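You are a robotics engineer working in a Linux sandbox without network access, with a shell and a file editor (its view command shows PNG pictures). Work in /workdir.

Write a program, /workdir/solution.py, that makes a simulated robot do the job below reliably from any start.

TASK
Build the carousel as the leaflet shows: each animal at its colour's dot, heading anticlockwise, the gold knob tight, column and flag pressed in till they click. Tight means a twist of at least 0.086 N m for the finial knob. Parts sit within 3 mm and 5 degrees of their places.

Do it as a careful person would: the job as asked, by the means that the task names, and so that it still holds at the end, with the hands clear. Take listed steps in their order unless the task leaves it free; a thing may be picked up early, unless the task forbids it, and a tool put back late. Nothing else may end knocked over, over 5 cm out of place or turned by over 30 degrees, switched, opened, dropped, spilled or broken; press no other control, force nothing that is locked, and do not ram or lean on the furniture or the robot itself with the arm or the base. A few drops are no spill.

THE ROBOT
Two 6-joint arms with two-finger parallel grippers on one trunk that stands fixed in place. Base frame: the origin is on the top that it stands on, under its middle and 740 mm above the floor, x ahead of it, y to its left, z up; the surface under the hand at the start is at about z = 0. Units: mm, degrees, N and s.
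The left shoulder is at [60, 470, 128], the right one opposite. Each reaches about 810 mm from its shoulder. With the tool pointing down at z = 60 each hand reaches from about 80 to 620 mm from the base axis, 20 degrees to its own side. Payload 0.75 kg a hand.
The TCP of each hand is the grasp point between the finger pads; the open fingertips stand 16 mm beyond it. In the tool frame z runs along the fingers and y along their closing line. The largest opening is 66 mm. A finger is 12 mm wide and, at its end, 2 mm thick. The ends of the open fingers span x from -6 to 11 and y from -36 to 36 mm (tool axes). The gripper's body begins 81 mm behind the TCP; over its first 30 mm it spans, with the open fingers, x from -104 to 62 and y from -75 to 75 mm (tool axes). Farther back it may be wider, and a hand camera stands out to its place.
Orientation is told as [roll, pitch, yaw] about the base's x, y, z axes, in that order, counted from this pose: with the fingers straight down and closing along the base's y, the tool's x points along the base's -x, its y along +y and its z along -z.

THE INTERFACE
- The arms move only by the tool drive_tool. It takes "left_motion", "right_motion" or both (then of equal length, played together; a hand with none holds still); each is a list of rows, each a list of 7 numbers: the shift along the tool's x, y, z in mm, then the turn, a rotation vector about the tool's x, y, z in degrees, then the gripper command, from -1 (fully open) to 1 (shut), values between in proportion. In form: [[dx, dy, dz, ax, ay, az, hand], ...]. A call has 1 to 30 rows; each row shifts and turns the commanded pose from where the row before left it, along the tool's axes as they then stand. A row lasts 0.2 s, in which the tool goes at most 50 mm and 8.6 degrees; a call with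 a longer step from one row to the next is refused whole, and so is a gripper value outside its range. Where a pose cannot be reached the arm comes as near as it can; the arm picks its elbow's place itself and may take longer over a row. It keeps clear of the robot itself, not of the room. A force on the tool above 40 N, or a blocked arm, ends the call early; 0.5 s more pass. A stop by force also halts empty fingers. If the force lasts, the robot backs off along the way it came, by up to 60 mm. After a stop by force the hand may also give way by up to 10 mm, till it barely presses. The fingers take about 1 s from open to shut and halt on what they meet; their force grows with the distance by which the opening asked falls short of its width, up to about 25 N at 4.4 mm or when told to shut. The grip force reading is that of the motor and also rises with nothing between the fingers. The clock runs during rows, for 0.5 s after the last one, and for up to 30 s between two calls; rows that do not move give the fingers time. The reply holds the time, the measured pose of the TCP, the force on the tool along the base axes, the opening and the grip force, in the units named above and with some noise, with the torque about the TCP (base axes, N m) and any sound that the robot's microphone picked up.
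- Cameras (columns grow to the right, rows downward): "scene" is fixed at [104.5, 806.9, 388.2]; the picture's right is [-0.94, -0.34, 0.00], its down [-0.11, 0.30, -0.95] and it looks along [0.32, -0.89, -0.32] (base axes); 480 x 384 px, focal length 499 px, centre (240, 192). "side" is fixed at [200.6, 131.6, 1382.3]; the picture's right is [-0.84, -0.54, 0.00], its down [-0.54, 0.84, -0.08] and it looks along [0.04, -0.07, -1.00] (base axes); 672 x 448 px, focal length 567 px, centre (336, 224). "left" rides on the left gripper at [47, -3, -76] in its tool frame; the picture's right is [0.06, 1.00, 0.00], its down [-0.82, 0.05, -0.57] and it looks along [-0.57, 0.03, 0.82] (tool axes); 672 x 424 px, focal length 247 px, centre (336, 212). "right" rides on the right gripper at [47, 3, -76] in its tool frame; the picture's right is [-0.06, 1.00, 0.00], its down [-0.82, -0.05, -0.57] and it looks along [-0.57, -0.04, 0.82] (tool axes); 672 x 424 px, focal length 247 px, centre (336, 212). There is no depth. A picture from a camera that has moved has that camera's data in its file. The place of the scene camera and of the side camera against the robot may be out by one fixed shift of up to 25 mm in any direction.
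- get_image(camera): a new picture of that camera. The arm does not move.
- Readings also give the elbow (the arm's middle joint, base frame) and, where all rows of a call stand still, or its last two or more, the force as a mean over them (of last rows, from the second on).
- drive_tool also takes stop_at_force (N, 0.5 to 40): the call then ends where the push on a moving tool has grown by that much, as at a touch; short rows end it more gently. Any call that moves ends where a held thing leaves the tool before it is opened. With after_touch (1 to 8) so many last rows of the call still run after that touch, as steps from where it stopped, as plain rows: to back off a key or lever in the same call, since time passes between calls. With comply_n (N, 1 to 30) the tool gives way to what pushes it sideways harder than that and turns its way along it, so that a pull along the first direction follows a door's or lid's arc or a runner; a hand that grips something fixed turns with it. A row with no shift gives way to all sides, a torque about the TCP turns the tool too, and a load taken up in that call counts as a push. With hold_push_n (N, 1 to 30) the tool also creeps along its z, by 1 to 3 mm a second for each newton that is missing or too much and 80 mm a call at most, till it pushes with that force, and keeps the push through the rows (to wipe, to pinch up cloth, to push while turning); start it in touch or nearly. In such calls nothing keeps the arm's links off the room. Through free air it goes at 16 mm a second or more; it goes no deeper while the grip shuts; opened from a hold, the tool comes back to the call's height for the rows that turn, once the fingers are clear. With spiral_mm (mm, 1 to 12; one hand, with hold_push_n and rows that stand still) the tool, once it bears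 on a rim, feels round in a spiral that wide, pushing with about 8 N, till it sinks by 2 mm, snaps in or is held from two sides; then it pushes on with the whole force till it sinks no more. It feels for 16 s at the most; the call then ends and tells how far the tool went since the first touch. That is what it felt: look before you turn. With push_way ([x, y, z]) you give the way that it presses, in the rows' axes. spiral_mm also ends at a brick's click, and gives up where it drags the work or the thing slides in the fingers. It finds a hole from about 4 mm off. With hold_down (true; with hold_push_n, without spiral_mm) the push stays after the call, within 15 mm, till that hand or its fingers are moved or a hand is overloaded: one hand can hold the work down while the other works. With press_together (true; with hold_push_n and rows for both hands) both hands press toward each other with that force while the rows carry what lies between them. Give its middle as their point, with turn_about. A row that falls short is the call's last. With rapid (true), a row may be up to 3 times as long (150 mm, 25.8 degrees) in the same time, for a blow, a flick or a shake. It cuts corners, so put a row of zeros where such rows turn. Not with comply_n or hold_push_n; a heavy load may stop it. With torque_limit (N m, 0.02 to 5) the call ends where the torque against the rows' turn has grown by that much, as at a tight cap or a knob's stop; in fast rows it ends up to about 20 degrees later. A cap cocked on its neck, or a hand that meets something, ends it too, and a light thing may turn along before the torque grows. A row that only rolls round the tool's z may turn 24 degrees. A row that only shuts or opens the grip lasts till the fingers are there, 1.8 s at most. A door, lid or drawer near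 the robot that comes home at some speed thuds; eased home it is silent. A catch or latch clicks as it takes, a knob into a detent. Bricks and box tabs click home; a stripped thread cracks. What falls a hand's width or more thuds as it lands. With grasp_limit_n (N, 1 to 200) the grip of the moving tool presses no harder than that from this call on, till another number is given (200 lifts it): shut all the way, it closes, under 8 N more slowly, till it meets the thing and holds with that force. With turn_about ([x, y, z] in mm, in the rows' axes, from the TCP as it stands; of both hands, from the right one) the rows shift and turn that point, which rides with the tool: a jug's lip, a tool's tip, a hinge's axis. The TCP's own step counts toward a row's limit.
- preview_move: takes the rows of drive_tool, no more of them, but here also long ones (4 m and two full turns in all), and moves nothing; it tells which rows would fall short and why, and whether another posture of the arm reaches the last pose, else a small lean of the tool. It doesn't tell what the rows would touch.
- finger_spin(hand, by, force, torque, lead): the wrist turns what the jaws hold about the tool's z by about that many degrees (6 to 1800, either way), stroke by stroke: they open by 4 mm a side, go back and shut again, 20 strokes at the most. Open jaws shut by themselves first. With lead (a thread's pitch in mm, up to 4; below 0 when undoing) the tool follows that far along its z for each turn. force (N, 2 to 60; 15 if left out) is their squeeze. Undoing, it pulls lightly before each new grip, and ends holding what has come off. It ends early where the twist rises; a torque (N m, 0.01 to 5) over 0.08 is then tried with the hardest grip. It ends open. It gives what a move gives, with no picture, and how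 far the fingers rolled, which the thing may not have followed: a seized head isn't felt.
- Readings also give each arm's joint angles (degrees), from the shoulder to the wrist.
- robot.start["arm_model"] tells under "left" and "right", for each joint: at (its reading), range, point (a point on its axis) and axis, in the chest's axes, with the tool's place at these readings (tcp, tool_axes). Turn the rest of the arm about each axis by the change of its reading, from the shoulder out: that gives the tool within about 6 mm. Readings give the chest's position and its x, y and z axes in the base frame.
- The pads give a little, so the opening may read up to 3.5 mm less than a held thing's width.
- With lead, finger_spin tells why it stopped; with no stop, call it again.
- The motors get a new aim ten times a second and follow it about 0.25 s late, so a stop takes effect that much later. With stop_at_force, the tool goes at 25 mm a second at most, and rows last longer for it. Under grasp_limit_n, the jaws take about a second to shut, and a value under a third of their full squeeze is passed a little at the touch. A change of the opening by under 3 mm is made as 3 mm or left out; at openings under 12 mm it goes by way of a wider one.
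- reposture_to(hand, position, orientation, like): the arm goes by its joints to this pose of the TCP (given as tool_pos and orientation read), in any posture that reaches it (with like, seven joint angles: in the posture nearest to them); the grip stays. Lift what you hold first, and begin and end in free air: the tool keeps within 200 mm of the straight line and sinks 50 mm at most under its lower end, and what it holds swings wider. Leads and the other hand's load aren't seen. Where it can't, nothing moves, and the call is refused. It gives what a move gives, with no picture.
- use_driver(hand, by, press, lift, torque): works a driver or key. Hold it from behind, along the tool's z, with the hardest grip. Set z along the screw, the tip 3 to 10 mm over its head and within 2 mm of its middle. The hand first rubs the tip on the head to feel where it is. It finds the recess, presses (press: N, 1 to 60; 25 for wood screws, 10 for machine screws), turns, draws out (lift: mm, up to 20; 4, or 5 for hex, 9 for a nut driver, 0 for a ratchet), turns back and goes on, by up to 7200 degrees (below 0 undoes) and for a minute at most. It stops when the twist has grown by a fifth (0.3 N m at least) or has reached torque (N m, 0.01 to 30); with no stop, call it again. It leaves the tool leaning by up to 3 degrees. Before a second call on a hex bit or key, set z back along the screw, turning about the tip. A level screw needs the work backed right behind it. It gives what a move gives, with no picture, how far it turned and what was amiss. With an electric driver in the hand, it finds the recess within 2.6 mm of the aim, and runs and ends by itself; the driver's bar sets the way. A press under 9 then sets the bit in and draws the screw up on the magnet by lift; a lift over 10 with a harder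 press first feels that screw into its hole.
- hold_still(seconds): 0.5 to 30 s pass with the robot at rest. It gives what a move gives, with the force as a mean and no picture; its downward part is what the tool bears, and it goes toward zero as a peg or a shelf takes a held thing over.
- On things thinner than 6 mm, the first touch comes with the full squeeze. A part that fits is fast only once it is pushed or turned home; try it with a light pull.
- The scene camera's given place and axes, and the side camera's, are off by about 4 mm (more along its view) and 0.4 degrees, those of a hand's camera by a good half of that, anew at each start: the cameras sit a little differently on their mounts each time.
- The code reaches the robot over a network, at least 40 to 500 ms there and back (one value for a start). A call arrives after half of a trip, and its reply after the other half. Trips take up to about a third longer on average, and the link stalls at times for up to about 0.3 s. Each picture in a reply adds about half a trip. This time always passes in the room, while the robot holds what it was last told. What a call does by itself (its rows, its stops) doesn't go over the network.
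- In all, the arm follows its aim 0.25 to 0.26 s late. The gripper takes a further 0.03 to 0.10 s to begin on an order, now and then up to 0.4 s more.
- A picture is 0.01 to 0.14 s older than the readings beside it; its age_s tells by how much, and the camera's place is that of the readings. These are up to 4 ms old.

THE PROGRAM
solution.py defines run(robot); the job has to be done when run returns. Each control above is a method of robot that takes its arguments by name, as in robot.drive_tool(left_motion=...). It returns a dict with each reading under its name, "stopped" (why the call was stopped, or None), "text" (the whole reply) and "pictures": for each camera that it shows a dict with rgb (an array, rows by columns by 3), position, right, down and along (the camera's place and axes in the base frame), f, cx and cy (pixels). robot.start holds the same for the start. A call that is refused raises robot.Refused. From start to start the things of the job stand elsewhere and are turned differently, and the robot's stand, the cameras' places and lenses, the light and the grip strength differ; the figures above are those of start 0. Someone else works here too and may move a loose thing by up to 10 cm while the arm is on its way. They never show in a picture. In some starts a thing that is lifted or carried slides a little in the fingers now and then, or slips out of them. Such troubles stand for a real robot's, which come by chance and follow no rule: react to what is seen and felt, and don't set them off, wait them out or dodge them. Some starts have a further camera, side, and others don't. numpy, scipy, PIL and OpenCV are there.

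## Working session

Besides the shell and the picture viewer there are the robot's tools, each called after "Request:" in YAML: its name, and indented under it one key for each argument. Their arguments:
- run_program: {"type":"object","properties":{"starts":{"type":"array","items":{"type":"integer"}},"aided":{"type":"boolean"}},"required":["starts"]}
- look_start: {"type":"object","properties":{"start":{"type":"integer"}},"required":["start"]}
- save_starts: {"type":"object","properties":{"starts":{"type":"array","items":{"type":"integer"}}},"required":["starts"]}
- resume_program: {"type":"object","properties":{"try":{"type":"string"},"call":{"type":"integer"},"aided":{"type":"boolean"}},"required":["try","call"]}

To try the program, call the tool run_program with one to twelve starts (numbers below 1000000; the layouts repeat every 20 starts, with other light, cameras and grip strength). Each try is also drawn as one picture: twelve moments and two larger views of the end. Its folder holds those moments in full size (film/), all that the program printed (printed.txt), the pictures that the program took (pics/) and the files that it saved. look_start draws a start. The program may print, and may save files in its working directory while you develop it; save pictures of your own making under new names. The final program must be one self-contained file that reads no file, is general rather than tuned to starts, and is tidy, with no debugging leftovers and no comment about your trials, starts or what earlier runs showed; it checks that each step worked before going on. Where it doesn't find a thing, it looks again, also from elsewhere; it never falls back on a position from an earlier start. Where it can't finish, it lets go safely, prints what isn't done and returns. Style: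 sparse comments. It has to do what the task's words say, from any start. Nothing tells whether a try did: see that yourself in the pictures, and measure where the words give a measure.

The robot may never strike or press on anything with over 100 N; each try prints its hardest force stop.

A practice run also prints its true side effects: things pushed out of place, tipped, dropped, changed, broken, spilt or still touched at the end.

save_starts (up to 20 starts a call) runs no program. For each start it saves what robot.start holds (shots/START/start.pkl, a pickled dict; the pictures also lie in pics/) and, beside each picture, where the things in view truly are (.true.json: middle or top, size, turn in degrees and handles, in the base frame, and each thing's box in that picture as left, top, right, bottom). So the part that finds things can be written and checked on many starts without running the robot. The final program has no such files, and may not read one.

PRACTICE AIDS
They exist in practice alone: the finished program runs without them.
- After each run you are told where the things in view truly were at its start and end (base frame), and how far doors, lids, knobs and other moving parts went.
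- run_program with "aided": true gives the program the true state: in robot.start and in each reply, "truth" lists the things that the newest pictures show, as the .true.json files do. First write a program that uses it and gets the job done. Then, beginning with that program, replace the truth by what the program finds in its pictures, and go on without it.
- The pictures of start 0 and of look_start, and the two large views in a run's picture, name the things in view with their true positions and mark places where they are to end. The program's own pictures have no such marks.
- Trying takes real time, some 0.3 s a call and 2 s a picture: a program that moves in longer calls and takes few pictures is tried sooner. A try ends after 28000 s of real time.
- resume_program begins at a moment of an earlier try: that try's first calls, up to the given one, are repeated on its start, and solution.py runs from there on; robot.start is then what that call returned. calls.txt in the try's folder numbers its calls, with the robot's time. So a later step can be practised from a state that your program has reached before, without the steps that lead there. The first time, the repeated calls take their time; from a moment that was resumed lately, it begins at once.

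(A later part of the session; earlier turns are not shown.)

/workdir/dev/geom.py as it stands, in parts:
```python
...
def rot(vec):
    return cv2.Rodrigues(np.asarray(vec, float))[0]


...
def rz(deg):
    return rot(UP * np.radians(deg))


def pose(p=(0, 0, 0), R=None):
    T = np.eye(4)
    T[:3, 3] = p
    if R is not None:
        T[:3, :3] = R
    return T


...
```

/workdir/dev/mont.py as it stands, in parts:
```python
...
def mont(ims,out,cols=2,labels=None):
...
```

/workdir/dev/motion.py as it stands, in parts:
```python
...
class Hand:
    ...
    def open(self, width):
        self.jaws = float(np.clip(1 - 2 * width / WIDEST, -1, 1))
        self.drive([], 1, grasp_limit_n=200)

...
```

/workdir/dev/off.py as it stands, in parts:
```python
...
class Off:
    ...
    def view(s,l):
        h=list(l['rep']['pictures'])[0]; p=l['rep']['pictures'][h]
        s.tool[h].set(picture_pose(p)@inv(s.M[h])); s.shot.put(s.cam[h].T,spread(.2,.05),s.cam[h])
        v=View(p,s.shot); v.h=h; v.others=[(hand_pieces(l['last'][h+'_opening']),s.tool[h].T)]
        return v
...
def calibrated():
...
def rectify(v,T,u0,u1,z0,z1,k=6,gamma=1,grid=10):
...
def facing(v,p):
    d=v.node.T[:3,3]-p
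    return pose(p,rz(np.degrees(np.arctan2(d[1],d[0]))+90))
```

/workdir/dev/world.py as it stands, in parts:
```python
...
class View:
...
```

```bash
cd /workdir/dev && cat motion.py devlog.py build.py
```

```text
from world import *


# ---------------------------------------------------------------- hands

WIDEST = 66.0


def hand_boxes(opening):
    """Low and high corners of boxes round the gripper in its tool frame; the fingers come first."""
    boxes = []
    for z0, z1, x, inner, outer in ((6, 16, 9, 0, 6), (-6, 6, 13, 0, 11), (-20, -6, 18, 1, 16),
                                    (-36, -20, 24, 1, 20), (-72, -36, 29, 2, 24)):
        boxes += [(-x, opening / 2 + inner, z0, x, opening / 2 + outer, z1),
                  (-x, -opening / 2 - outer, z0, x, -opening / 2 - inner, z1)]
    boxes += [(-25, -76, -100, 20, 76, -71), (-40, -32, -225, 34, 32, -100),
              (-115, -24, -138, -40, 24, -91), (20, -13, -93, 63, 13, -70)]
    return np.array(boxes, float).reshape(-1, 2, 3)


def box_points(boxes, step=12):
    points = []
    for lo, hi in boxes:
        ticks = [np.linspace(a, b, int((b - a) / step) + 2) for a, b in zip(lo, hi)]
        grid = np.stack(np.meshgrid(*ticks), -1).reshape(-1, 3)
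        points.append(grid[((grid == lo) | (grid == hi)).any(1)])
    return np.vstack(points)


def box_distance(boxes, X):
    d = abs(X[:, None] - boxes.mean(1)) - (boxes[:, 1] - boxes[:, 0]) / 2
    return (np.linalg.norm(np.maximum(d, 0), axis=-1) + np.minimum(d.max(-1), 0)).min(initial=99)


def leaning(p, heading, lean):
    """A tool pose whose camera faces the heading, with the fingers swung that way by the lean."""
    return pose(p, rz(heading) @ rot([0, -np.radians(lean), 0]) @ DOWN_POSE)


def tool_reading(reply, name):
    turn = Rotation.from_euler('xyz', reply[name + '_orientation'], degrees=True)
    return pose(reply[name + '_tool_pos'], turn.as_matrix() @ DOWN_POSE)


class Slack:
    """How far each joint rests behind its command: a bias, and friction against its last way."""

    def __init__(self):
        friction = np.radians([0.13, 0.8, 0.42, 0.1, 0.25, 0.2])
        self.x = np.c_[np.zeros(6), friction]
        self.P = np.array([np.diag([0.005 ** 2, (0.4 * f) ** 2]) for f in friction])
        self.noise = (0.001 + 0.12 * friction) ** 2

    def lead(self, way):
        return self.x[:, 0] + way * self.x[:, 1]

    def forget(self, deg):
        self.P[:, 0, 0] += np.radians(deg) ** 2

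    def learn(self, way, lag, moved):
        for j in np.flatnonzero(abs(way) > 0.9):
            h = np.array([1, way[j]])
            miss = lag[j] - h @ self.x[j]
            self.P[j] += np.diag([0.5, 0.1]) * self.noise[j]
            if moved[j] * way[j] > 0.001 or miss * way[j] > 0:
                gain = self.P[j] @ h / (h @ self.P[j] @ h + self.noise[j])
                self.x[j] += gain * miss
                self.P[j] -= np.outer(gain, h @ self.P[j])
        self.x[:, 1] = np.clip(self.x[:, 1], 0.0005, 0.04)


class Hand:
    def __init__(self, rig, name):
        start = rig.robot.start
        self.rig, self.name = rig, name
        self.chain = Chain(start['arm_model'][name], np.array(start['chest position']))
        self.tool = Tool(rig.belief, self.chain)
        self.note(start)
        self.mount = inv(self.tool.read) @ picture_pose(start['pictures'][name])
        self.camera = Node(rig.belief, spread(2.5, 0.3), self.mount, self.tool)
        self.slack = Slack()
        self.command, self.jaws = self.tool.read, -1.0
        self.held = None

    def note(self, reply):
        self.tool.set(tool_reading(reply, self.name))
        self.opening = reply[self.name + '_opening']
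        self.force = np.array(reply[self.name + '_contact_force'])

    @property
    def T(self):
        return self.tool.T

    @property
    def q(self):
        return self.chain.joints(self.tool.read)

    def joints_for(self, T):
        return self.chain.joints(self.tool.reading_for(T))

    def drive(self, commands, rest=0, **options):
        """Plays commanded poses, one a row where they are close enough; False if it was cut short."""
        poses, last = [], self.command
        for T in commands:
            n = int(np.ceil(max(norm(between(last, T)[:3]) / 45, norm(between(last, T)[3:]) / 0.14, 1)))
            poses += [blend(last, T, (i + 1) / n) for i in range(n)]
            last = T
        poses += [last] * rest
        for i in range(0, len(poses), 30):
            rows = []
            for T in poses[i:i + 30]:
                D, self.command = inv(self.command) @ T, T
                rows.append([float(v) for v in (*D[:3, 3], *np.degrees(rotvec(D[:3, :3])), self.jaws)])
            reply = self.rig.call('drive_tool', **{self.name + '_motion': rows}, **options)
            if reply['stopped'] or 'out of reach' in reply['text']:
                self.lose_command()
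                return False
        return True

    def lose_command(self):
        self.command = self.chain.tool(self.q + self.slack.lead(0))
        self.slack.forget(0.6)

    def follow(self, path, rest=1, free=True, **options):
        """Goes through joint poses, with each joint's command leading by its friction."""
        trail, way, commands = [self.q], np.zeros(6), []
        for q in path:
            way = np.clip(way + (q - trail[-1]) / np.radians([0.03, 0.05, 0.05, 0.08, 0.08, 0.15]), -1, 1)
            commands.append(self.chain.tool(q + self.slack.lead(way)))
            trail.append(q)
        done = self.drive(commands, rest, **options)
        if done and free:
            self.slack.learn(way, self.chain.joints(self.command) - self.q, self.q - trail[0])
        return done

    def line(self, T, step=12.0, **options):
        start, d = self.T, between(self.T, T)
        n = int(np.ceil(max(norm(d[:3]) / step, np.degrees(norm(d[3:])) / 5, 1)))
        return self.follow([self.joints_for(blend(start, T, (i + 1) / n)) for i in range(n)], **options)

    def miss(self, T, point):
        return apply(T, point) - apply(self.T, point)

    def settle(self, T, point=(0, 0, 0), within=0.5, height=1.5, tries=5):
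        """Brings the tool to T till that point of its frame is close enough to its place."""
        for _ in range(tries):
            miss = self.miss(T, point)
            if norm(miss[:2]) < within and abs(miss[2]) < height and norm(between(self.T, T)[3:]) < 0.012:
                return True
            if not self.line(T):
                return False
        return norm(self.miss(T, point)) < 2 * (within + height)

    def open(self, width):
        self.jaws = float(np.clip(1 - 2 * width / WIDEST, -1, 1))
        self.drive([], 1, grasp_limit_n=200)

    def shut(self, force=200):
        self.jaws = 1.0
        self.drive([], 1, grasp_limit_n=force)

    def travel(self, T, opening=None, margin=10.0, skip=()):
        """Goes to T round whatever is in the way; False where no way is found or it is cut short."""
        route = Space(self, skip).route(self.q, self.joints_for(T), max(opening or 0, self.opening), margin)
        if route is None:
            return False
        if opening is not None:
            self.jaws = float(np.clip(1 - 2 * opening / WIDEST, -1, 1))
        path = []
        for a, b in zip(route, route[1:]):
            n = int(np.ceil(1.4 * strides(self.chain, a, b, 34 if self.held else 42, 7.5))) + 1
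            s = (np.arange(n) + 1) / n
            path += [a + (b - a) * share for share in s * s * (3 - 2 * s)]
        return self.follow(path, rest=2)


def strides(chain, a, b, mm, deg):
    way = [chain.tool(a + (b - a) * s) for s in np.linspace(0, 1, 4)]
    steps = [between(A, B) for A, B in zip(way, way[1:])]
    return sum(max(norm(d[:3]) / mm, np.degrees(norm(d[3:])) / deg) for d in steps)


class Space:
    """What a hand has to keep clear of."""

    def __init__(self, hand, skip=()):
        self.hand, rig = hand, hand.rig
        things = [t for t in rig.things if t.found and not isinstance(t.parent, Tool)]
        clouds = [apply(t.T, t.kind.cloud) for t in things]
        self.back = max([c[:, 0].max() for c in clouds] + [400]) + 15
        self.points = np.vstack([c for t, c in zip(things, clouds) if t not in skip] + [rig.mast])
        other = rig.other(hand)
        points = other.chain.frames(other.q)[0]
        self.partner = np.vstack([apply(other.T, box_points(hand_boxes(other.opening), 25))]
                                 + [apply(other.held.T, other.held.kind.cloud)] * bool(other.held not in (None, *skip))
                                 if other.held else [apply(other.T, box_points(hand_boxes(other.opening), 25))])
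        self.partner_links = np.linspace(points[2], points[3], 10)
        self.tree = cKDTree(np.vstack([self.points, self.partner]))

    def gap(self, T, opening, load=None):
        """The least distance from the arm, with the tool at T, and from its load to anything else."""
        boxes, into = hand_boxes(opening), inv(T)
        X = apply(into, self.points)
        corners = apply(T, box_points(boxes, 999))
        joints = self.hand.chain.frames(self.hand.chain.joints(T))[0]
        links = np.vstack([np.linspace(joints[2], joints[3], 10), np.linspace(joints[1], joints[2], 8)[3:]])
        gaps = [box_distance(boxes, X[(abs(X - [-25, 0, -100]) < [125, 110, 155]).all(1)]),
                corners[:, 2].min() - TRAY_FLOOR + 6, (self.back + 0.6 * corners[:, 2] - corners[:, 0]).min() * 0.85,
                box_distance(boxes, apply(into, self.partner)) - 18,
                box_distance(boxes, apply(into, self.partner_links)) - 60,
                self.tree.query(links)[0].min() - 45,
                np.linalg.norm(links[:, None] - self.partner_links, axis=-1).min() - 105]
        if load is not None:
            X = apply(T, load)
            gaps += [self.tree.query(X, distance_upper_bound=60)[0].min() - 1.5, X[:, 2].min() - TRAY_FLOOR]
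        return min(gaps)

    def route(self, start, goal, opening, margin):
        """Joint poses from start to goal between which the way is clear."""
        chain, held = self.hand.chain, self.hand.held
        load = apply(held.local, held.kind.cloud[::3]) if held else None
        true = self.hand.T @ inv(self.hand.tool.read)

        def gap(q):
            return self.gap(self.hand.tool.model(chain.tool(q))[0], opening, load)

        ends = [(chain.tool(q)[:3, 3], min(gap(q), margin) - 1.5) for q in (start, goal)]

        def clear(a, b):
            n = int(strides(chain, a, b, 12, 6)) + 2
            for s in sorted(np.linspace(0, 1, n), key=lambda s: (s * 7.3) % 1):
                q = a + (b - a) * s
                p = chain.tool(q)[:3, 3]
                if gap(q) < min([margin + 6] + [g + 0.15 * norm(p - e) for e, g in ends]):
                    return False
            return True

        def raised(q, by):
            T = chain.tool(q)
            for lean in (0, 10, 20, 30):
                swing = rot(np.radians(lean) * np.r_[np.sin(q[0]), -np.cos(q[0]), 0])
                up = chain.joints(pose(T[:3, 3] + by, swing @ T[:3, :3]))
                if chain.room(up) > 0:
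                    return up

        low = [chain.tool(q)[2, 3] for q in (start, goal)]
        routes = [[start, goal]]
        for top in max(low) + np.array([0, 25, 50, 80, 120, 160]):
            routes.append([start, raised(start, UP * (top - low[0])), raised(goal, UP * (top - low[1])), goal])
        rng = self.hand.rig.rng
        for _ in range(60):
            ups = [raised(q, rng.normal(size=3) * [20, 20, 0] + UP * rng.uniform(10, 120)) for q in (start, goal)]
            aside = raised(start + (goal - start) * rng.uniform(0.2, 0.8), rng.normal(size=3) * 60 + UP * 70)
            routes.append([start, ups[0], aside, ups[1], goal])
        for route in routes:
            if all(q is not None for q in route) and all(clear(a, b) for a, b in zip(route, route[1:])):
                return [q for i, q in enumerate(route) if i == 0 or norm(q - route[i - 1]) > 0.003 or q is goal]


class Rig:
    """The robot, and what it believes about itself and the things."""

    def __init__(self, robot):
        self.robot, self.belief, self.rng = robot, Belief(), np.random.default_rng(0)
        self.left, self.right = Hand(self, 'left'), Hand(self, 'right')
        self.hands = self.left, self.right
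        self.fixed = {name: Node(self.belief, spread(14, 0.5), picture_pose(picture))
                      for name, picture in robot.start['pictures'].items() if name not in ('left', 'right')}
        self.shot = Node(self.belief, spread(1, 1))
        self.mast = np.array([[*polar(55, a), z] for a in range(0, 360, 20) for z in range(0, 500, 20)], float)
        self.things, self.text = [], ''

    def other(self, hand):
        return self.right if hand is self.left else self.left

    def call(self, control, **arguments):
        reply = getattr(self.robot, control)(**arguments)
        self.text = reply['text']
        for hand in self.hands:
            if hand.name + '_tool_pos' in reply:
                hand.note(reply)
        return reply

    def view(self, name):
        picture = self.call('get_image', camera=name)['pictures'][name]
        camera = self.fixed.get(name)
        if not camera:
            hand = getattr(self, name)
            hand.tool.set(picture_pose(picture) @ inv(hand.mount))
            camera = hand.camera
        self.shot.put(camera.T, spread(0.2, 0.05), camera)
        return View(picture, self.shot)

    def screens(self, thing):
        """Whatever may hide a thing or stand behind it."""
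        bodies = [(t.pieces, t.T) for t in self.things if t.found and t is not thing]
        for hand in self.hands:
            bodies.append(([block(*box.T.ravel(), HAND) for box in hand_boxes(hand.opening)[:11]], hand.T))
        return bodies

    def fit(self, view, thing, start=None):
        return Fit(view, thing.pieces, thing.T, self.belief.doubt(thing, self.shot), self.screens(thing),
                   self.rng, start)
from motion import *
import pickle
np.set_printoptions(suppress=True,linewidth=170,precision=2)
LOG=[]; OUT=open('out.txt','w',buffering=1)
def say(*a): print(*a,file=OUT)
_call=Rig.call
def call(self,control,**k):
    r=_call(self,control,**k)
    self.n=getattr(self,'n',0)+1
    if 'time' in r: self.time=r['time']; self.last={a:b for a,b in r.items() if a!='pictures'}
    if 'truth' in r: self.truth=r['truth']
    ex=[l for l in r['text'].split('\n') if not l.startswith(('left_','right_','chest','time','left joints','right joints','taken'))]
    if ex: say('   #%d'%self.n,ex)
    if control=='get_image': LOG.append(dict(n=self.n,tag=getattr(self,'tag',''),rep=dict(r),last=getattr(self,'last',None)))
    return r
Rig.call=call
"python3 build.py [dev files...] : joins the modules into ../solution.py"
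import sys,re
def body(f):
    s=open(f).read()
    return re.sub(r'^from (geom|kin|kit|world|motion|sight|task|devlog) import \*\n+','',s,flags=re.M).strip('\n')
open('../solution.py','w').write('\n\n\n'.join(body(f+'.py') for f in sys.argv[1:])+'\n')
```

```bash
cd /workdir/dev && cat x1.py off.py g1.py mont.py zoom.py; ls ../runs/006_start0 ../shots/3 ../shots/3/pics; cat ../shots/3/pics/*left*.true.json | head -80; nproc; free -g
```

```text
from devlog import *
def aim(hand,target,heading,down,dist,high=17):
    a=leaning([0,0,0],heading,0)@hand.mount
    lean=np.degrees(np.arcsin(-a[2,2]))-down+high
    T=leaning([0,0,0],heading,lean)
    eye=np.array(target)-dist*np.r_[polar(np.cos(np.radians(down)),heading),-np.sin(np.radians(down))]
    return pose(eye-(T@hand.camera.local)[:3,3])@T
def run(robot):
    try: work(robot)
    finally: pickle.dump(LOG,open('log.pkl','wb'))
def work(robot):
    rig=Rig(robot); L,R=rig.hands
    pl=Thing(rig.belief,'plinth',PLINTH); pl.put(pose([298,32,0],rz(169)),spread([.5,.5,.1],[.05,.05,.5])); pl.found=True; rig.things.append(pl)
    def go(h,T,**k):
        if h.chain.room(h.joints_for(T))<0: say('unreachable',h.name,T[:3,3],np.degrees(h.joints_for(T))); return False
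        ok=h.travel(T,**k)
        if not ok: say('no way',h.name,T[:3,3])
        return ok
    def pic(h,tag):
        rig.tag=tag; v=rig.view(h.name); f=rig.fit(v,pl)
        if f.quality>.6 and f.count>60: rig.belief.update(pl,rig.shot,f.seen,f.info)
        LOG[-1].update(cam=rig.shot.T,tools={x.name:x.T for x in rig.hands})
        say(rig.n,tag,h.name,f.count,round(f.quality,2))
    home={L:leaning([200,300,260],-40,10),R:leaning([200,-300,260],40,10)}
    go(R,home[R])
    for h,s in((L,-1),(R,1)):
        for hd,dn,d in((50,65,230),(10,50,250),(90,45,240),(60,35,260),(40,70,200)):
            if go(h,aim(h,[298,32,40],s*hd,dn,d,10)): pic(h,'cal')
        go(h,home[h])
    def show(h,name,p,heading,lean,w,lift,centre,turns=(0,90)):
        o=rig.other(h); G=leaning(p,heading,lean); s=1 if h is R else -1
        go(h,pose([0,0,70])@G,opening=w)
        h.line(pose([0,0,20])@G); h.settle(pose([0,0,20])@G); h.line(G,step=6); say(name,'miss',h.miss(G,[0,0,0])); h.settle(G,height=1); say(name,'miss',h.miss(G,[0,0,0]))
        pic(h,name+' open'); h.shut(); say('grip',h.opening,rig.last[h.name+'_grip_force']); pic(h,name+' shut'); G=h.T
        h.line(pose([0,0,30])@G,step=6); h.line(pose([0,0,lift])@G,step=20); pic(h,name+' up')
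        for t in turns:
            S=leaning([250,-s*60,230],s*90-t*s,lean*0+15); go(h,S)
            c=apply(h.T@inv(G),centre)
            for hd,dn in((-s*90,5),(-s*55,20)):
                if go(o,aim(o,c,hd,dn,150,14)): pic(o,name+' side')
            go(o,home[o])
        go(h,pose([0,0,lift])@G); h.line(pose([0,0,30])@G); h.settle(pose([0,0,30])@G); h.line(G,step=4); h.open(w); h.line(pose([0,0,70])@G); go(h,home[h])
    show(L,'elephant',[254,356,62],-92,15,34,130,[254,356,30],(90,))
    show(L,'tiger',[249,250,57],-92,15,34,130,[249,250,30],(90,0))
    show(L,'turtle',[319,355,56],-92,15,34,130,[319,355,30],(90,))
    show(L,'tapir',[314,244,58],-92,15,34,130,[314,244,30],(90,))
    show(L,'pole',[400,271,108],-20,15,30,110,[400,271,45],(0,))
    show(R,'column',[251,-185,105],83,15,55,110,[251,-185,45],(0,))
    show(R,'knob',[223,-262,31],50,15,50,130,[223,-262,10],(0,))
    show(R,'flag',[224,-347,26],83,15,40,130,[224,-347,15],(0,))
    show(R,'canopy',[354,-298,47],40,15,55,120,[354,-298,10],())
"offline helpers"
import pickle,time,sys
from world import *
from mont import mont
np.set_printoptions(suppress=True,linewidth=170,precision=2)
def read_pose(r,h): return pose(r[h+'_tool_pos'],Rotation.from_euler('xyz',r[h+'_orientation'],degrees=True).as_matrix()@DOWN_POSE)
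class Off:
    def __init__(s,start):
        s.b=Belief(); s.tool={};s.cam={};s.M={}
        for h in('left','right'):
            s.tool[h]=Tool(s.b,Chain(start['arm_model'][h],np.array([0,0,128.]))); s.tool[h].set(read_pose(start,h))
            s.M[h]=inv(s.tool[h].read)@picture_pose(start['pictures'][h])
            s.cam[h]=Node(s.b,spread(2.5,.3),s.M[h].copy(),s.tool[h])
        s.shot=Node(s.b,spread(.2,.05)); s.rng=np.random.default_rng(0)
    def view(s,l):
        h=list(l['rep']['pictures'])[0]; p=l['rep']['pictures'][h]
        s.tool[h].set(picture_pose(p)@inv(s.M[h])); s.shot.put(s.cam[h].T,spread(.2,.05),s.cam[h])
        v=View(p,s.shot); v.h=h; v.others=[(hand_pieces(l['last'][h+'_opening']),s.tool[h].T)]
        return v
    def see(s,v,t,others=[],upd=True):
        f=Fit(v,t.pieces,t.T,s.b.doubt(t,s.shot),v.others+others,s.rng)
        if f.quality>.5 and upd: s.b.update(t,s.shot,f.seen,f.info)
        return f
def draw(v,fs,k=2,gamma=1):
    im=cv2.resize((255*(v.rgb/255)**gamma).astype(np.uint8)[...,::-1],None,fx=k,fy=k,interpolation=cv2.INTER_CUBIC)
    for uv,ok in fs:
        for p,o in zip(uv,ok):
            cv2.circle(im,tuple(np.rint(((p+.5)*k-.5)*16).astype(int)),10,(0,255,0) if o else (255,0,255),-1,cv2.LINE_AA,4)
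    return im
def calibrated():
    L=pickle.load(open('../runs/004_start0/log.pkl','rb')); S=pickle.load(open('../shots/0/start.pkl','rb'))
    o=Off(S); pl=Thing(o.b,'plinth',PLINTH); pl.put(pose([298,32,0],rz(169)),spread([.5,.5,.1],[.05,.05,.5]))
    o.log=[]
    for l in L:
        if l['tag']=='img cal':
            v=o.view(l); g=pl.T; t0=time.time(); C=o.shot.T; f=o.see(v,pl); d=between(g,f.T)
            o.log.append((v.h[0],f.count,round(f.quality,2),d[:3].round(2),np.degrees(d[3:]).round(2),round(f.surprise,1),round(time.time()-t0,2)))
    return o,pl
if __name__=='__main__':
    o,pl=calibrated()
    for l in o.log[:12]+o.log[22:34]: print(*l)
    for h in o.tool: print(h,np.degrees(o.tool[h].x[:11]),o.tool[h].x[11:],between(o.M[h],o.cam[h].local)*[1,1,1,57,57,57],np.sqrt(np.diag(o.b.P)[o.cam[h].cols][:3]))
    print(pl.T[:3,3],yaw_of(pl.T)); pickle.dump((o,pl),open('/tmp/o0.pkl','wb'))
def rectify(v,T,u0,u1,z0,z1,k=6,gamma=1,grid=10):
    "picture laid on the x-z plane of T"
    u,z=np.meshgrid(u0+(np.arange((u1-u0)*k)+.5)/k,z1-(np.arange((z1-z0)*k)+.5)/k)
    uv=v.project(apply(T,np.stack([u,0*u,z],-1))).astype('f')
    im=cv2.remap(v.rgb,uv,None,cv2.INTER_CUBIC); im=(255*(np.clip(im,0,255)/255)**gamma).astype(np.uint8)[...,::-1].copy()
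    if grid:
        for a in range(-200,200,grid):
            if u0<a<u1: im[::4,(a-u0)*k]=(255,0,255); cv2.putText(im,str(a),((a-u0)*k-8,10),0,.35,(255,0,0),1)
            if z0<a<z1: im[(z1-a)*k,::4]=(255,0,255); cv2.putText(im,str(a),(0,(z1-a)*k+4),0,.35,(255,0,0),1)
    return im
def facing(v,p):
    d=v.node.T[:3,3]-p
    return pose(p,rz(np.degrees(np.arctan2(d[1],d[0]))+90))
from off import *
o,pl=calibrated()
L=[l for l in pickle.load(open('../runs/003_start0/log.pkl','rb')) if l['tag'] in('img anim','img tray')]
ims=[]
for i,p in((0,[249,250]),(1,[254,356]),(2,[319,355]),(2,[314,244])):
    v=o.view(L[i]); ims.append(rectify(v,pose([*p,4],rz(-92))@pose([0,-7,0]),-36,36,-4,76,5,gamma=.6 if len(ims)==3 else 1))
a=np.hstack(ims); ims=[]
for i,p,w in((2,[403,327],14),(3,[403,327],14),(4,[251,-185],24),(4,[223,-262],22),(5,[223,-262],22),(6,[224,-347],32)):
    v=o.view(L[i]); ims.append(rectify(v,facing(v,np.r_[p,4.]),-w,w,-8,160,5))
b=np.hstack(ims)
mont([a],'/tmp/m.png',1); mont([b],'/tmp/z.png',1)
import sys,cv2,numpy as np
def mont(ims,out,cols=2,labels=None):
    h=max(i.shape[0] for i in ims);w=max(i.shape[1] for i in ims)
    L=[]
    for k,i in enumerate(ims):
        c=np.zeros((h,w,3),np.uint8);c[:i.shape[0],:i.shape[1]]=i
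        if labels: cv2.putText(c,str(labels[k]),(4,16),0,.55,(255,0,255),2)
        L.append(c)
    while len(L)%cols: L.append(np.zeros_like(c))
    cv2.imwrite(out,np.vstack([np.hstack(L[i:i+cols]) for i in range(0,len(L),cols)]))
if __name__=='__main__':
    cols=int(sys.argv[1]); fs=sys.argv[2:]
    mont([cv2.imread(f) for f in fs],'/tmp/m.png',cols,[f.split('/')[-1][:-4] for f in fs])
import sys,cv2,numpy as np
def zoom(f,x0,y0,x1,y1,k,rot=False,gamma=1.0):
    im=cv2.imread(f) if isinstance(f,str) else f
    if gamma!=1: im=(255*(im/255.)**gamma).astype(np.uint8)
    c=cv2.resize(im[y0:y1,x0:x1],None,fx=k,fy=k,interpolation=cv2.INTER_CUBIC)
    for x in range((x0//20+1)*20,x1,20):
        X=int((x-x0+.5)*k); cv2.line(c,(X,0),(X,6),(255,0,255),1); cv2.putText(c,str(x),(X-12,18),0,.38,(255,0,255),1)
    for y in range((y0//20+1)*20,y1,20):
        Y=int((y-y0+.5)*k); cv2.line(c,(0,Y),(6,Y),(255,0,255),1); cv2.putText(c,str(y),(8,Y+4),0,.38,(255,0,255),1)
    return c
if __name__=='__main__':
    cv2.imwrite('/tmp/z.png',zoom(sys.argv[1],*map(int,sys.argv[2:7])))
../runs/006_start0:
calls.txt
film
film.png
log.pkl
out.txt
pics
printed.txt
solution.py

../shots/3:
pics
start.pkl

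../shots/3/pics:
000_left.json
000_left.png
000_left.true.json
000_right.json
000_right.png
000_right.true.json
000_scene.json
000_scene.png
000_scene.true.json
000_side.json
000_side.png
000_side.true.json
{"time_s": 0.0, "things": [{"name": "carousel plinth", "centre": [346.0, 40.0, 20.0], "size": [180.0, 180.0, 40.0], "yaw": 75.0, "tilt": 0, "foot_top_z": [0.0, 40.0], "box": [129, 28, 296, 187]}, {"name": "wooden elephant", "centre": [242.0, 361.0, 37.0], "size": [52.0, 14.0, 66.0], "yaw": -90.0, "tilt": 0, "foot_top_z": [4.0, 70.0], "box": [489, 3, 568, 27]}, {"name": "wooden tiger", "centre": [242.0, 255.0, 37.0], "size": [55.0, 14.0, 67.0], "yaw": -90.0, "tilt": 0, "foot_top_z": [4.0, 71.0], "box": [389, 0, 459, 25]}, {"name": "wooden turtle", "centre": [307.0, 363.0, 33.0], "size": [55.0, 14.0, 58.0], "yaw": -90.0, "tilt": 0, "foot_top_z": [4.0, 62.0], "box": [470, 80, 529, 102]}, {"name": "wooden tapir", "centre": [307.0, 251.0, 36.0], "size": [54.0, 14.0, 64.0], "yaw": -90.0, "tilt": 0, "foot_top_z": [4.0, 68.0], "box": [375, 78, 429, 102]}, {"name": "striped pole", "centre": [392.0, 394.0, 63.0], "size": [10.0, 10.0, 118.0], "yaw": -180.0, "tilt": 0, "foot_top_z": [4.0, 122.0], "box": [487, 155, 543, 197]}, {"name": "striped pole", "centre": [392.0, 338.0, 63.0], "size": [10.0, 10.0, 118.0], "yaw": -180.0, "tilt": 0, "foot_top_z": [4.0, 122.0], "box": [447, 154, 485, 185]}, {"name": "striped pole", "centre": [392.0, 282.0, 63.0], "size": [10.0, 10.0, 118.0], "yaw": -180.0, "tilt": 0, "foot_top_z": [4.0, 122.0], "box": [406, 154, 419, 174]}, {"name": "striped pole", "centre": [392.0, 226.0, 63.0], "size": [10.0, 10.0, 118.0], "yaw": -180.0, "tilt": 0, "foot_top_z": [4.0, 122.0], "box": [364, 154, 384, 197]}, {"name": "carousel canopy", "centre": [353.0, -273.0,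 24.0], "size": [178.0, 178.0, 40.0], "yaw": -165.0, "tilt": 0, "foot_top_z": [4.0, 44.0], "box": [0, 70, 61, 184]}, {"name": "centre column", "centre": [230.0, -183.0, 82.0], "size": [30.0, 30.0, 155.0], "yaw": -85.0, "tilt": 0, "foot_top_z": [4.0, 159.0]}, {"name": "finial knob", "centre": [218.0, -264.0, 16.0], "size": [30.0, 30.0, 24.0], "yaw": -175.0, "tilt": 0, "foot_top_z": [4.0, 28.0]}, {"name": "pennant flag", "centre": [235.0, -347.0, 28.0], "size": [34.0, 16.0, 47.0], "yaw": -85.0, "tilt": 0, "foot_top_z": [4.0, 51.0]}, {"name": "carousel parts tray", "centre": [318.0, -256.0, 10.0], "size": [250.0, 270.0, 20.0], "yaw": -85.0, "tilt": 0, "foot_top_z": [0.0, 20.0], "box": [0, 0, 129, 192]}, {"name": "carousel parts tray", "centre": [322.0, 310.0, 13.0], "size": [240.0, 250.0, 26.0], "yaw": -90.0, "tilt": 0, "foot_top_z": [0.0, 26.0], "box": [340, 0, 579, 188]}, {"name": "carousel leaflet", "centre": [589.0, 70.0, 133.0], "size": [420.0, 193.0, 265.0], "yaw": -89.0, "tilt": 0, "foot_top_z": [0.0, 265.0], "box": [88, 208, 421, 424]}]}2
               total        used        free      shared  buff/cache   available
Mem:               3           0           3           0           0           3
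Swap:              0           0           0
```

View /workdir/start0/pics/000_scene.png

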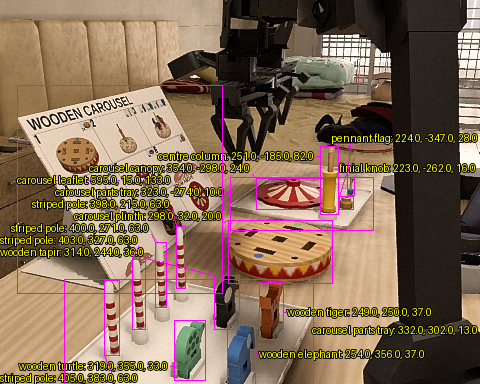

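View /workdir/start0/pics/000_left.png

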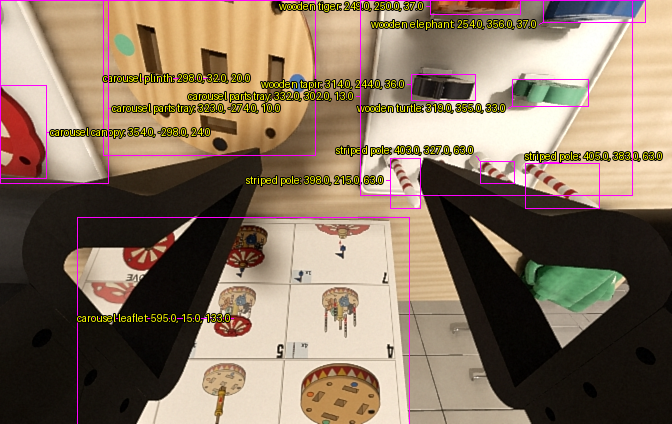

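```bash
cd /workdir/dev && python3 g1.py && cat ../runs/006_start0/out.txt | head -150
```

```text
3 cal left 366 0.91
5 cal left 308 0.9
7 cal left 300 0.89
9 cal left 285 0.93
11 cal left 387 0.93
14 cal right 360 0.81
16 cal right 310 0.91
18 cal right 317 0.79
20 cal right 308 0.8
22 cal right 396 0.83
elephant miss [-0.61  0.88 -0.96]
elephant miss [ 0.39 -0.34 -0.05]
37 elephant open left 149 0.58
grip 13.3 25.2
39 elephant shut left 82 0.63
42 elephant up left 86 0.7
45 elephant side right 0 0.0
no way right [223.55  14.41 235.23]
no way right [ 200. -300.  260.]
tiger miss [0.33 0.26 1.08]
tiger miss [0.44 0.36 0.77]
68 tiger open left 159 0.57
grip 13.1 24.9
70 tiger shut left 86 0.66
73 tiger up left 73 0.19
76 tiger side right 0 0.0
no way right [222.12  15.81 241.15]
no way right [ 200. -300.  260.]
79 tiger side right 0 0.0
81 tiger side right 76 0.91
turtle miss [ 0.4  -0.82 -2.24]
turtle miss [ 0.01 -0.32  0.68]
97 turtle open left 164 0.56
grip 13.5 25.1
99 turtle shut left 93 0.57
102 turtle up left 86 0.77
no way right [252.65  -3.06 229.32]
105 turtle side right 58 0.9
no way right [ 200. -300.  260.]
   #106 ['heard: thud', 'stopped in row 10 (left hand): the held thing left the tool; the commanded pose is now the measured one']
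no way left [318.43 355.56 184.52]
tapir miss [ 0.22 -0.26  0.96]
tapir miss [ 0.22 -0.26  0.96]
118 tapir open left 183 0.73
grip 13.3 24.9
120 tapir shut left 99 0.75
123 tapir up left 78 0.35
no way right [253.57  -2.27 224.4 ]
126 tapir side right 77 0.9
no way right [ 200. -300.  260.]
pole miss [-0.68  0.27 -2.19]
pole miss [ 0.33  0.07 -0.08]
150 pole open left 21 1.0
grip 8.6 25.3
152 pole shut left 21 1.0
155 pole up left 89 0.83
no way right [255.25  -0.1  187.3 ]
no way right [223.63  15.98 202.62]
column miss [ 0.81  0.39 -0.94]
column miss [-0.03 -0.1   0.6 ]
177 column open right 269 0.56
grip 28.6 24.9
179 column shut right 162 0.4
182 column up right 136 0.18
186 column side left 0 0.0
no way left [223.92 -15.76 202.24]
no way left [200. 300. 260.]
knob miss [ 0.44  0.1  -0.7 ]
knob miss [ 0.44  0.1  -0.7 ]
202 knob open right 56 0.0
grip 28.1 25.1
204 knob shut right 17 0.0
207 knob up right 15 0.6
210 knob side left 0 0.0
212 knob side left 0 0.0
flag miss [-0.08 -1.22  0.73]
flag miss [-1.32 -1.03 -1.08]
233 flag open right 144 0.41
grip 14.6 24.6
235 flag shut right 86 0.23
238 flag up right 85 0.45
241 flag side left 0 0.0
no way left [218.32 -14.35 253.13]
canopy miss [-0.24 -2.04 -0.66]
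canopy miss [-0.03 -1.39 -0.93]
265 canopy open right 0 0.0
grip 33.1 25.1
267 canopy shut right 0 0.0
   #268 ['stopped in row 6 (right hand): the held thing left the tool; the commanded pose is now the measured one']
270 canopy up right 126 0.93
```

View /tmp/m.png

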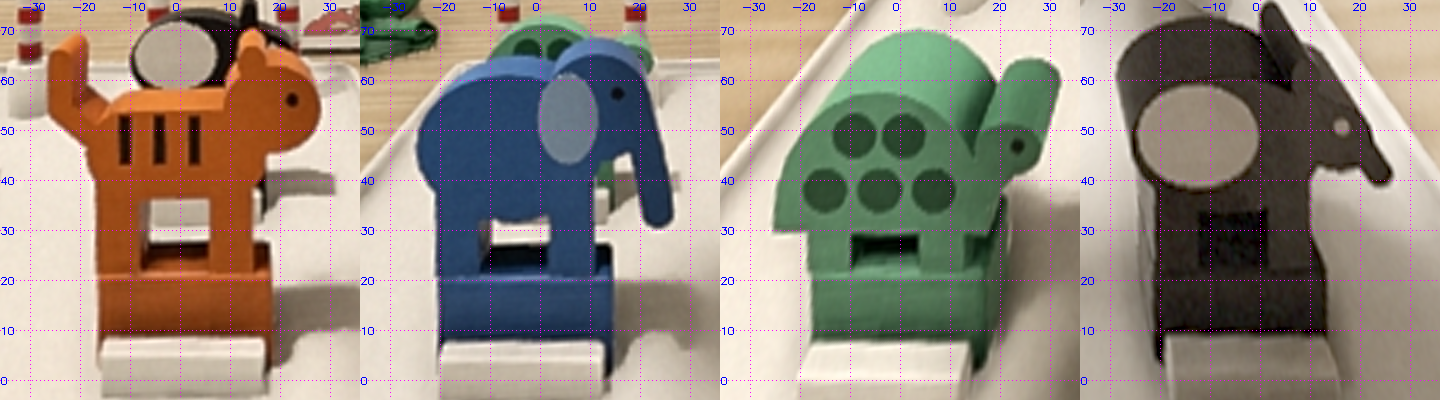

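View /tmp/z.png

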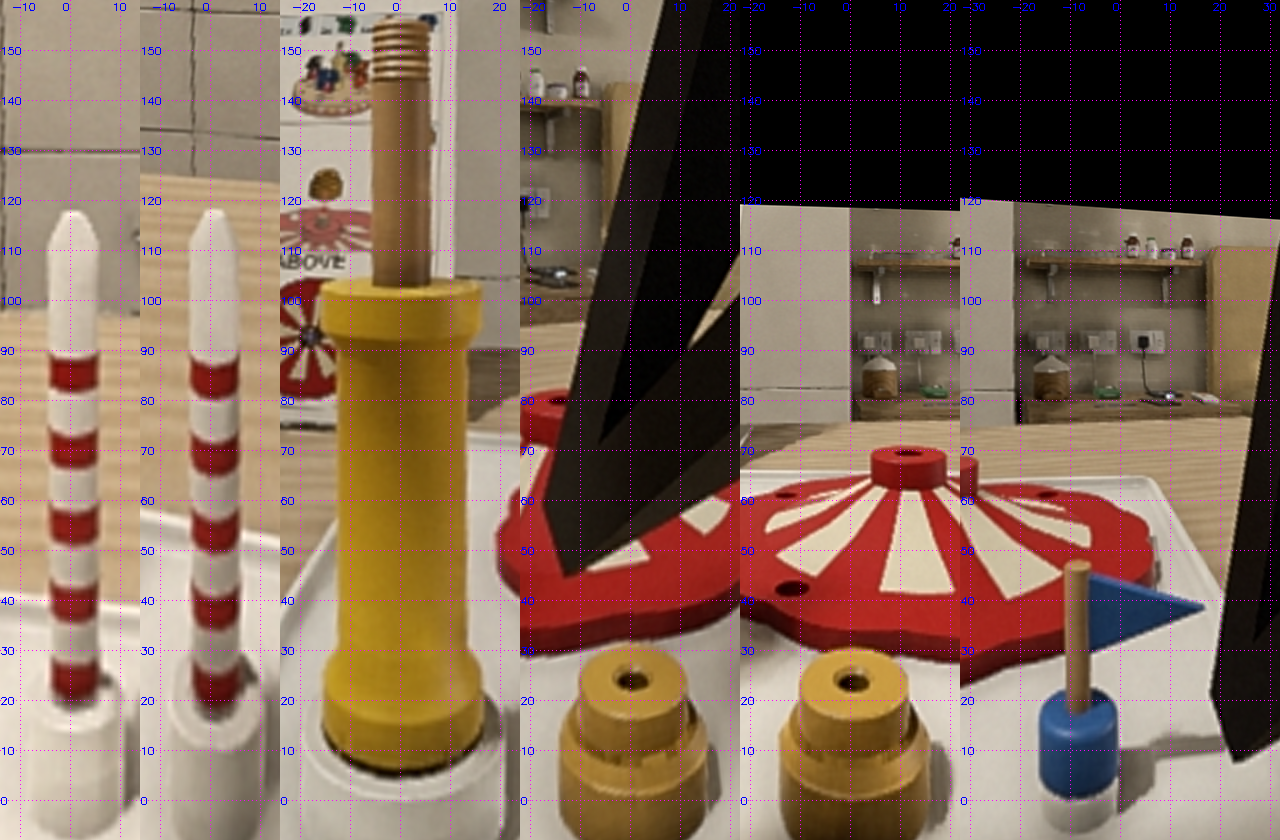

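```bash
cd /workdir/dev && cat > g2.py <<'E'
from off import *
L={l['n']:l for l in pickle.load(open('../runs/006_start0/log.pkl','rb'))}
ims=[];lab=[]
for n in (45,76,81,126,186,210,241,265):
    p=list(L[n]['rep']['pictures'].values())[0]
    im=p['rgb'][...,::-1][::-1,::-1].copy()
    ims.append(im);lab.append(n)
mont(ims,'/tmp/m.png',2,lab)
E
python3 g2.py
```

```text
(no output)
```

View /tmp/m.png

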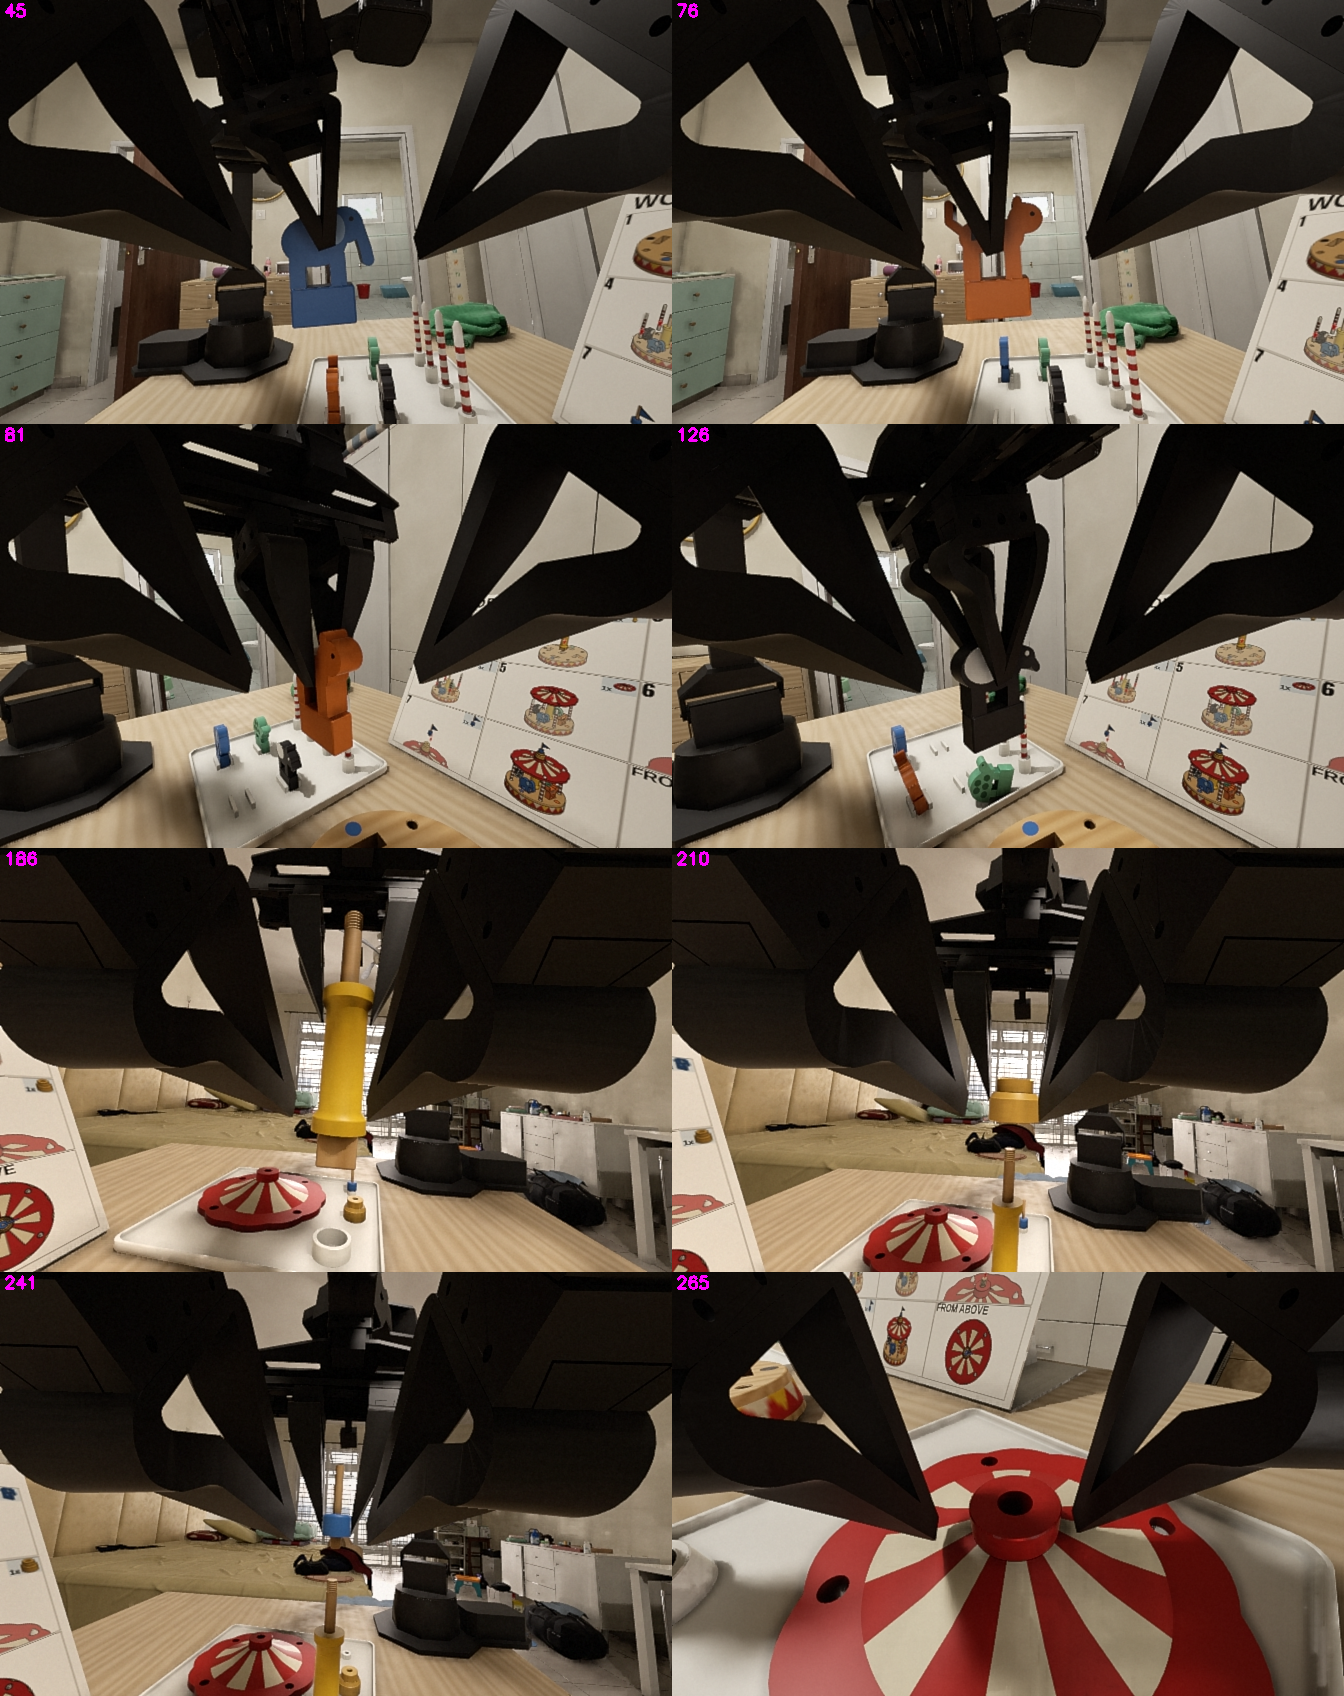

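```bash
cd /workdir/dev && cat > g3.py <<'E'
from off import *
o,pl=pickle.load(open('/tmp/o0.pkl','rb')) if 0 else calibrated()
L=[l for l in pickle.load(open('../runs/003_start0/log.pkl','rb')) if l['tag'] in('img anim','img tray')]
ims=[]
for i,p,c in((0,[249,250],1),(1,[254,356],-3),(2,[319,355],-1),(2,[314,244],-3)):
    v=o.view(L[i]); ims.append(rectify(v,pose([*p,4],rz(-92))@pose([c,-7,0]),-32,36,14,72,11,gamma=.5 if len(ims)==3 else .8,grid=5))
mont(ims,'/tmp/m.png',2)
E
python3 g3.py
```

```text
(no output)
```

View /tmp/m.png

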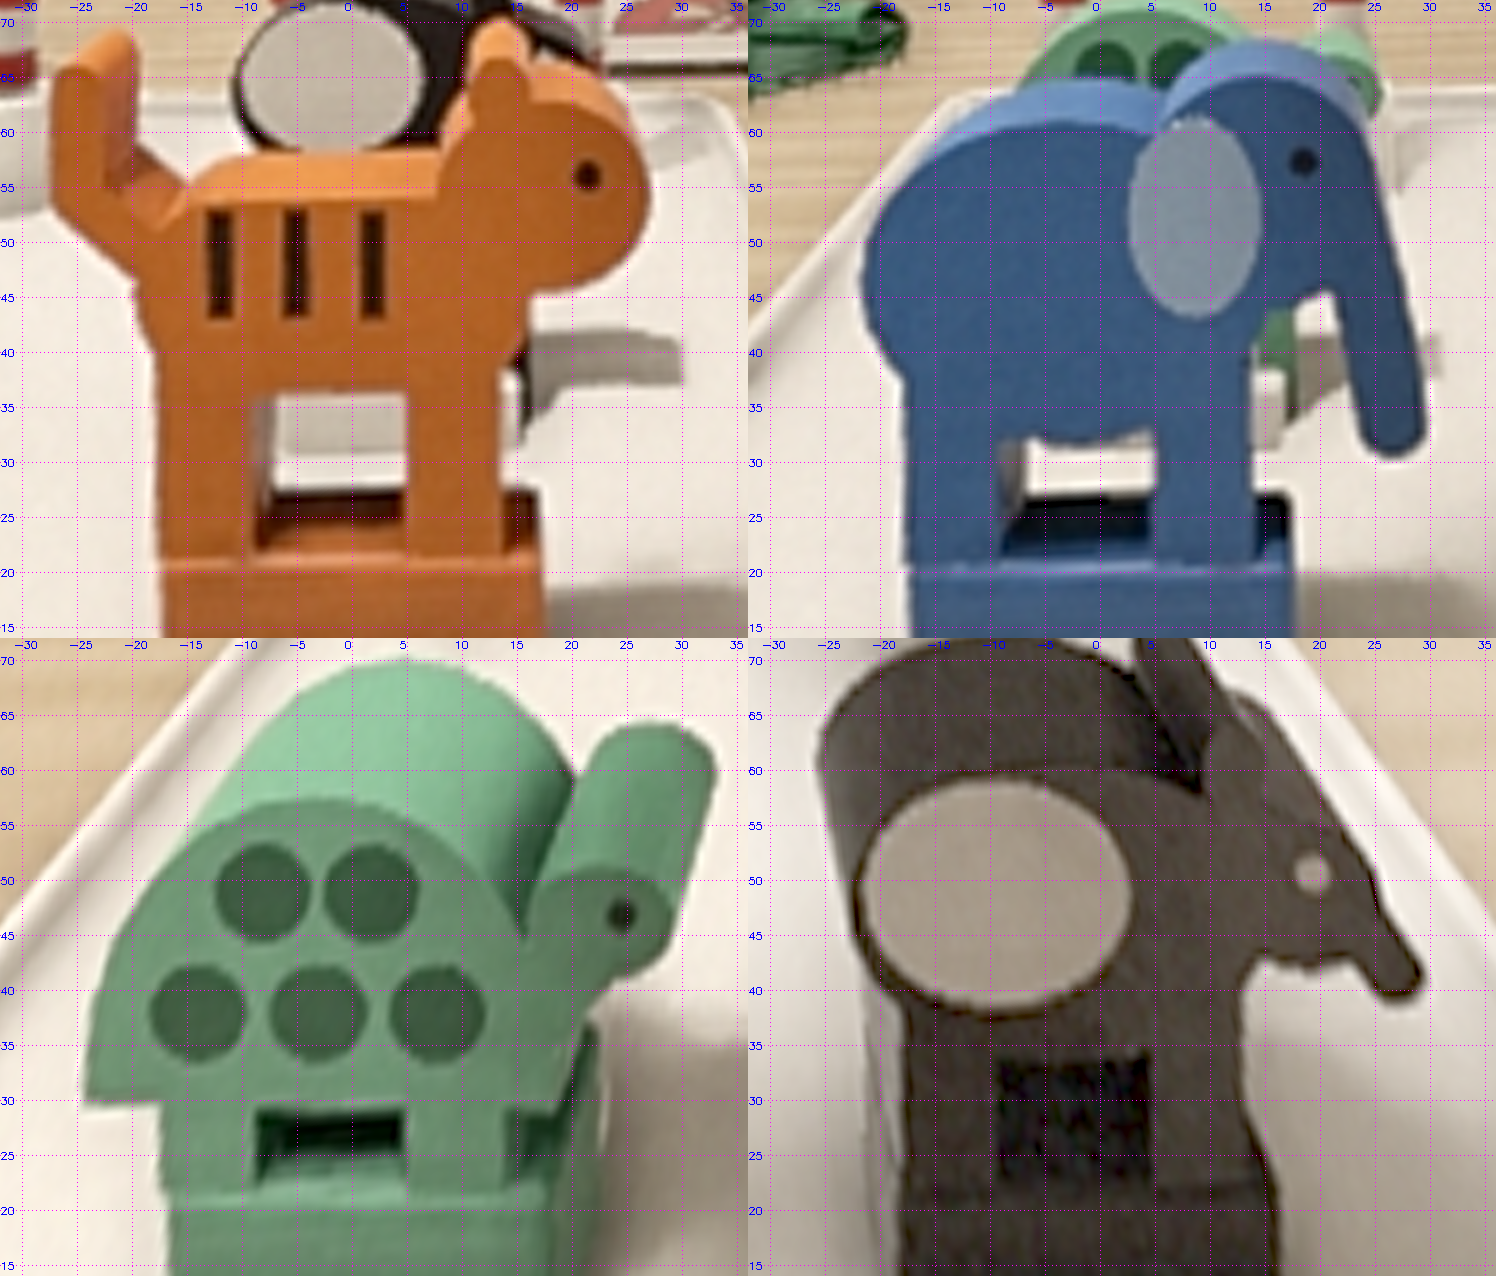

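```bash
cd /workdir/dev && cat > g4.py <<'E'
from off import *
L={l['n']:l for l in pickle.load(open('../runs/006_start0/log.pkl','rb'))}
class N: pass
def vw(n):
    l=L[n]; nd=N(); nd.T=l['cam']; return View(list(l['rep']['pictures'].values())[0],nd)
flat=pose([0,0,0],rot([-np.pi/2,0,0]))
ims=[]
for n,z in((270,12),(265,12)):
    v=vw(n); ims.append(rectify(v,pose([354,-298,z])@flat,-100,100,-100,100,4))
v=vw(210); ims.append(rectify(v,facing(v,np.array([354,-298,4.])),-100,100,-40,60,4))
v=vw(265); ims.append(rectify(v,facing(v,np.array([354,-298,4.])),-50,50,0,50,8))
mont(ims,'/tmp/m.png',2)
E
python3 g4.py
```

```text
(no output)
```

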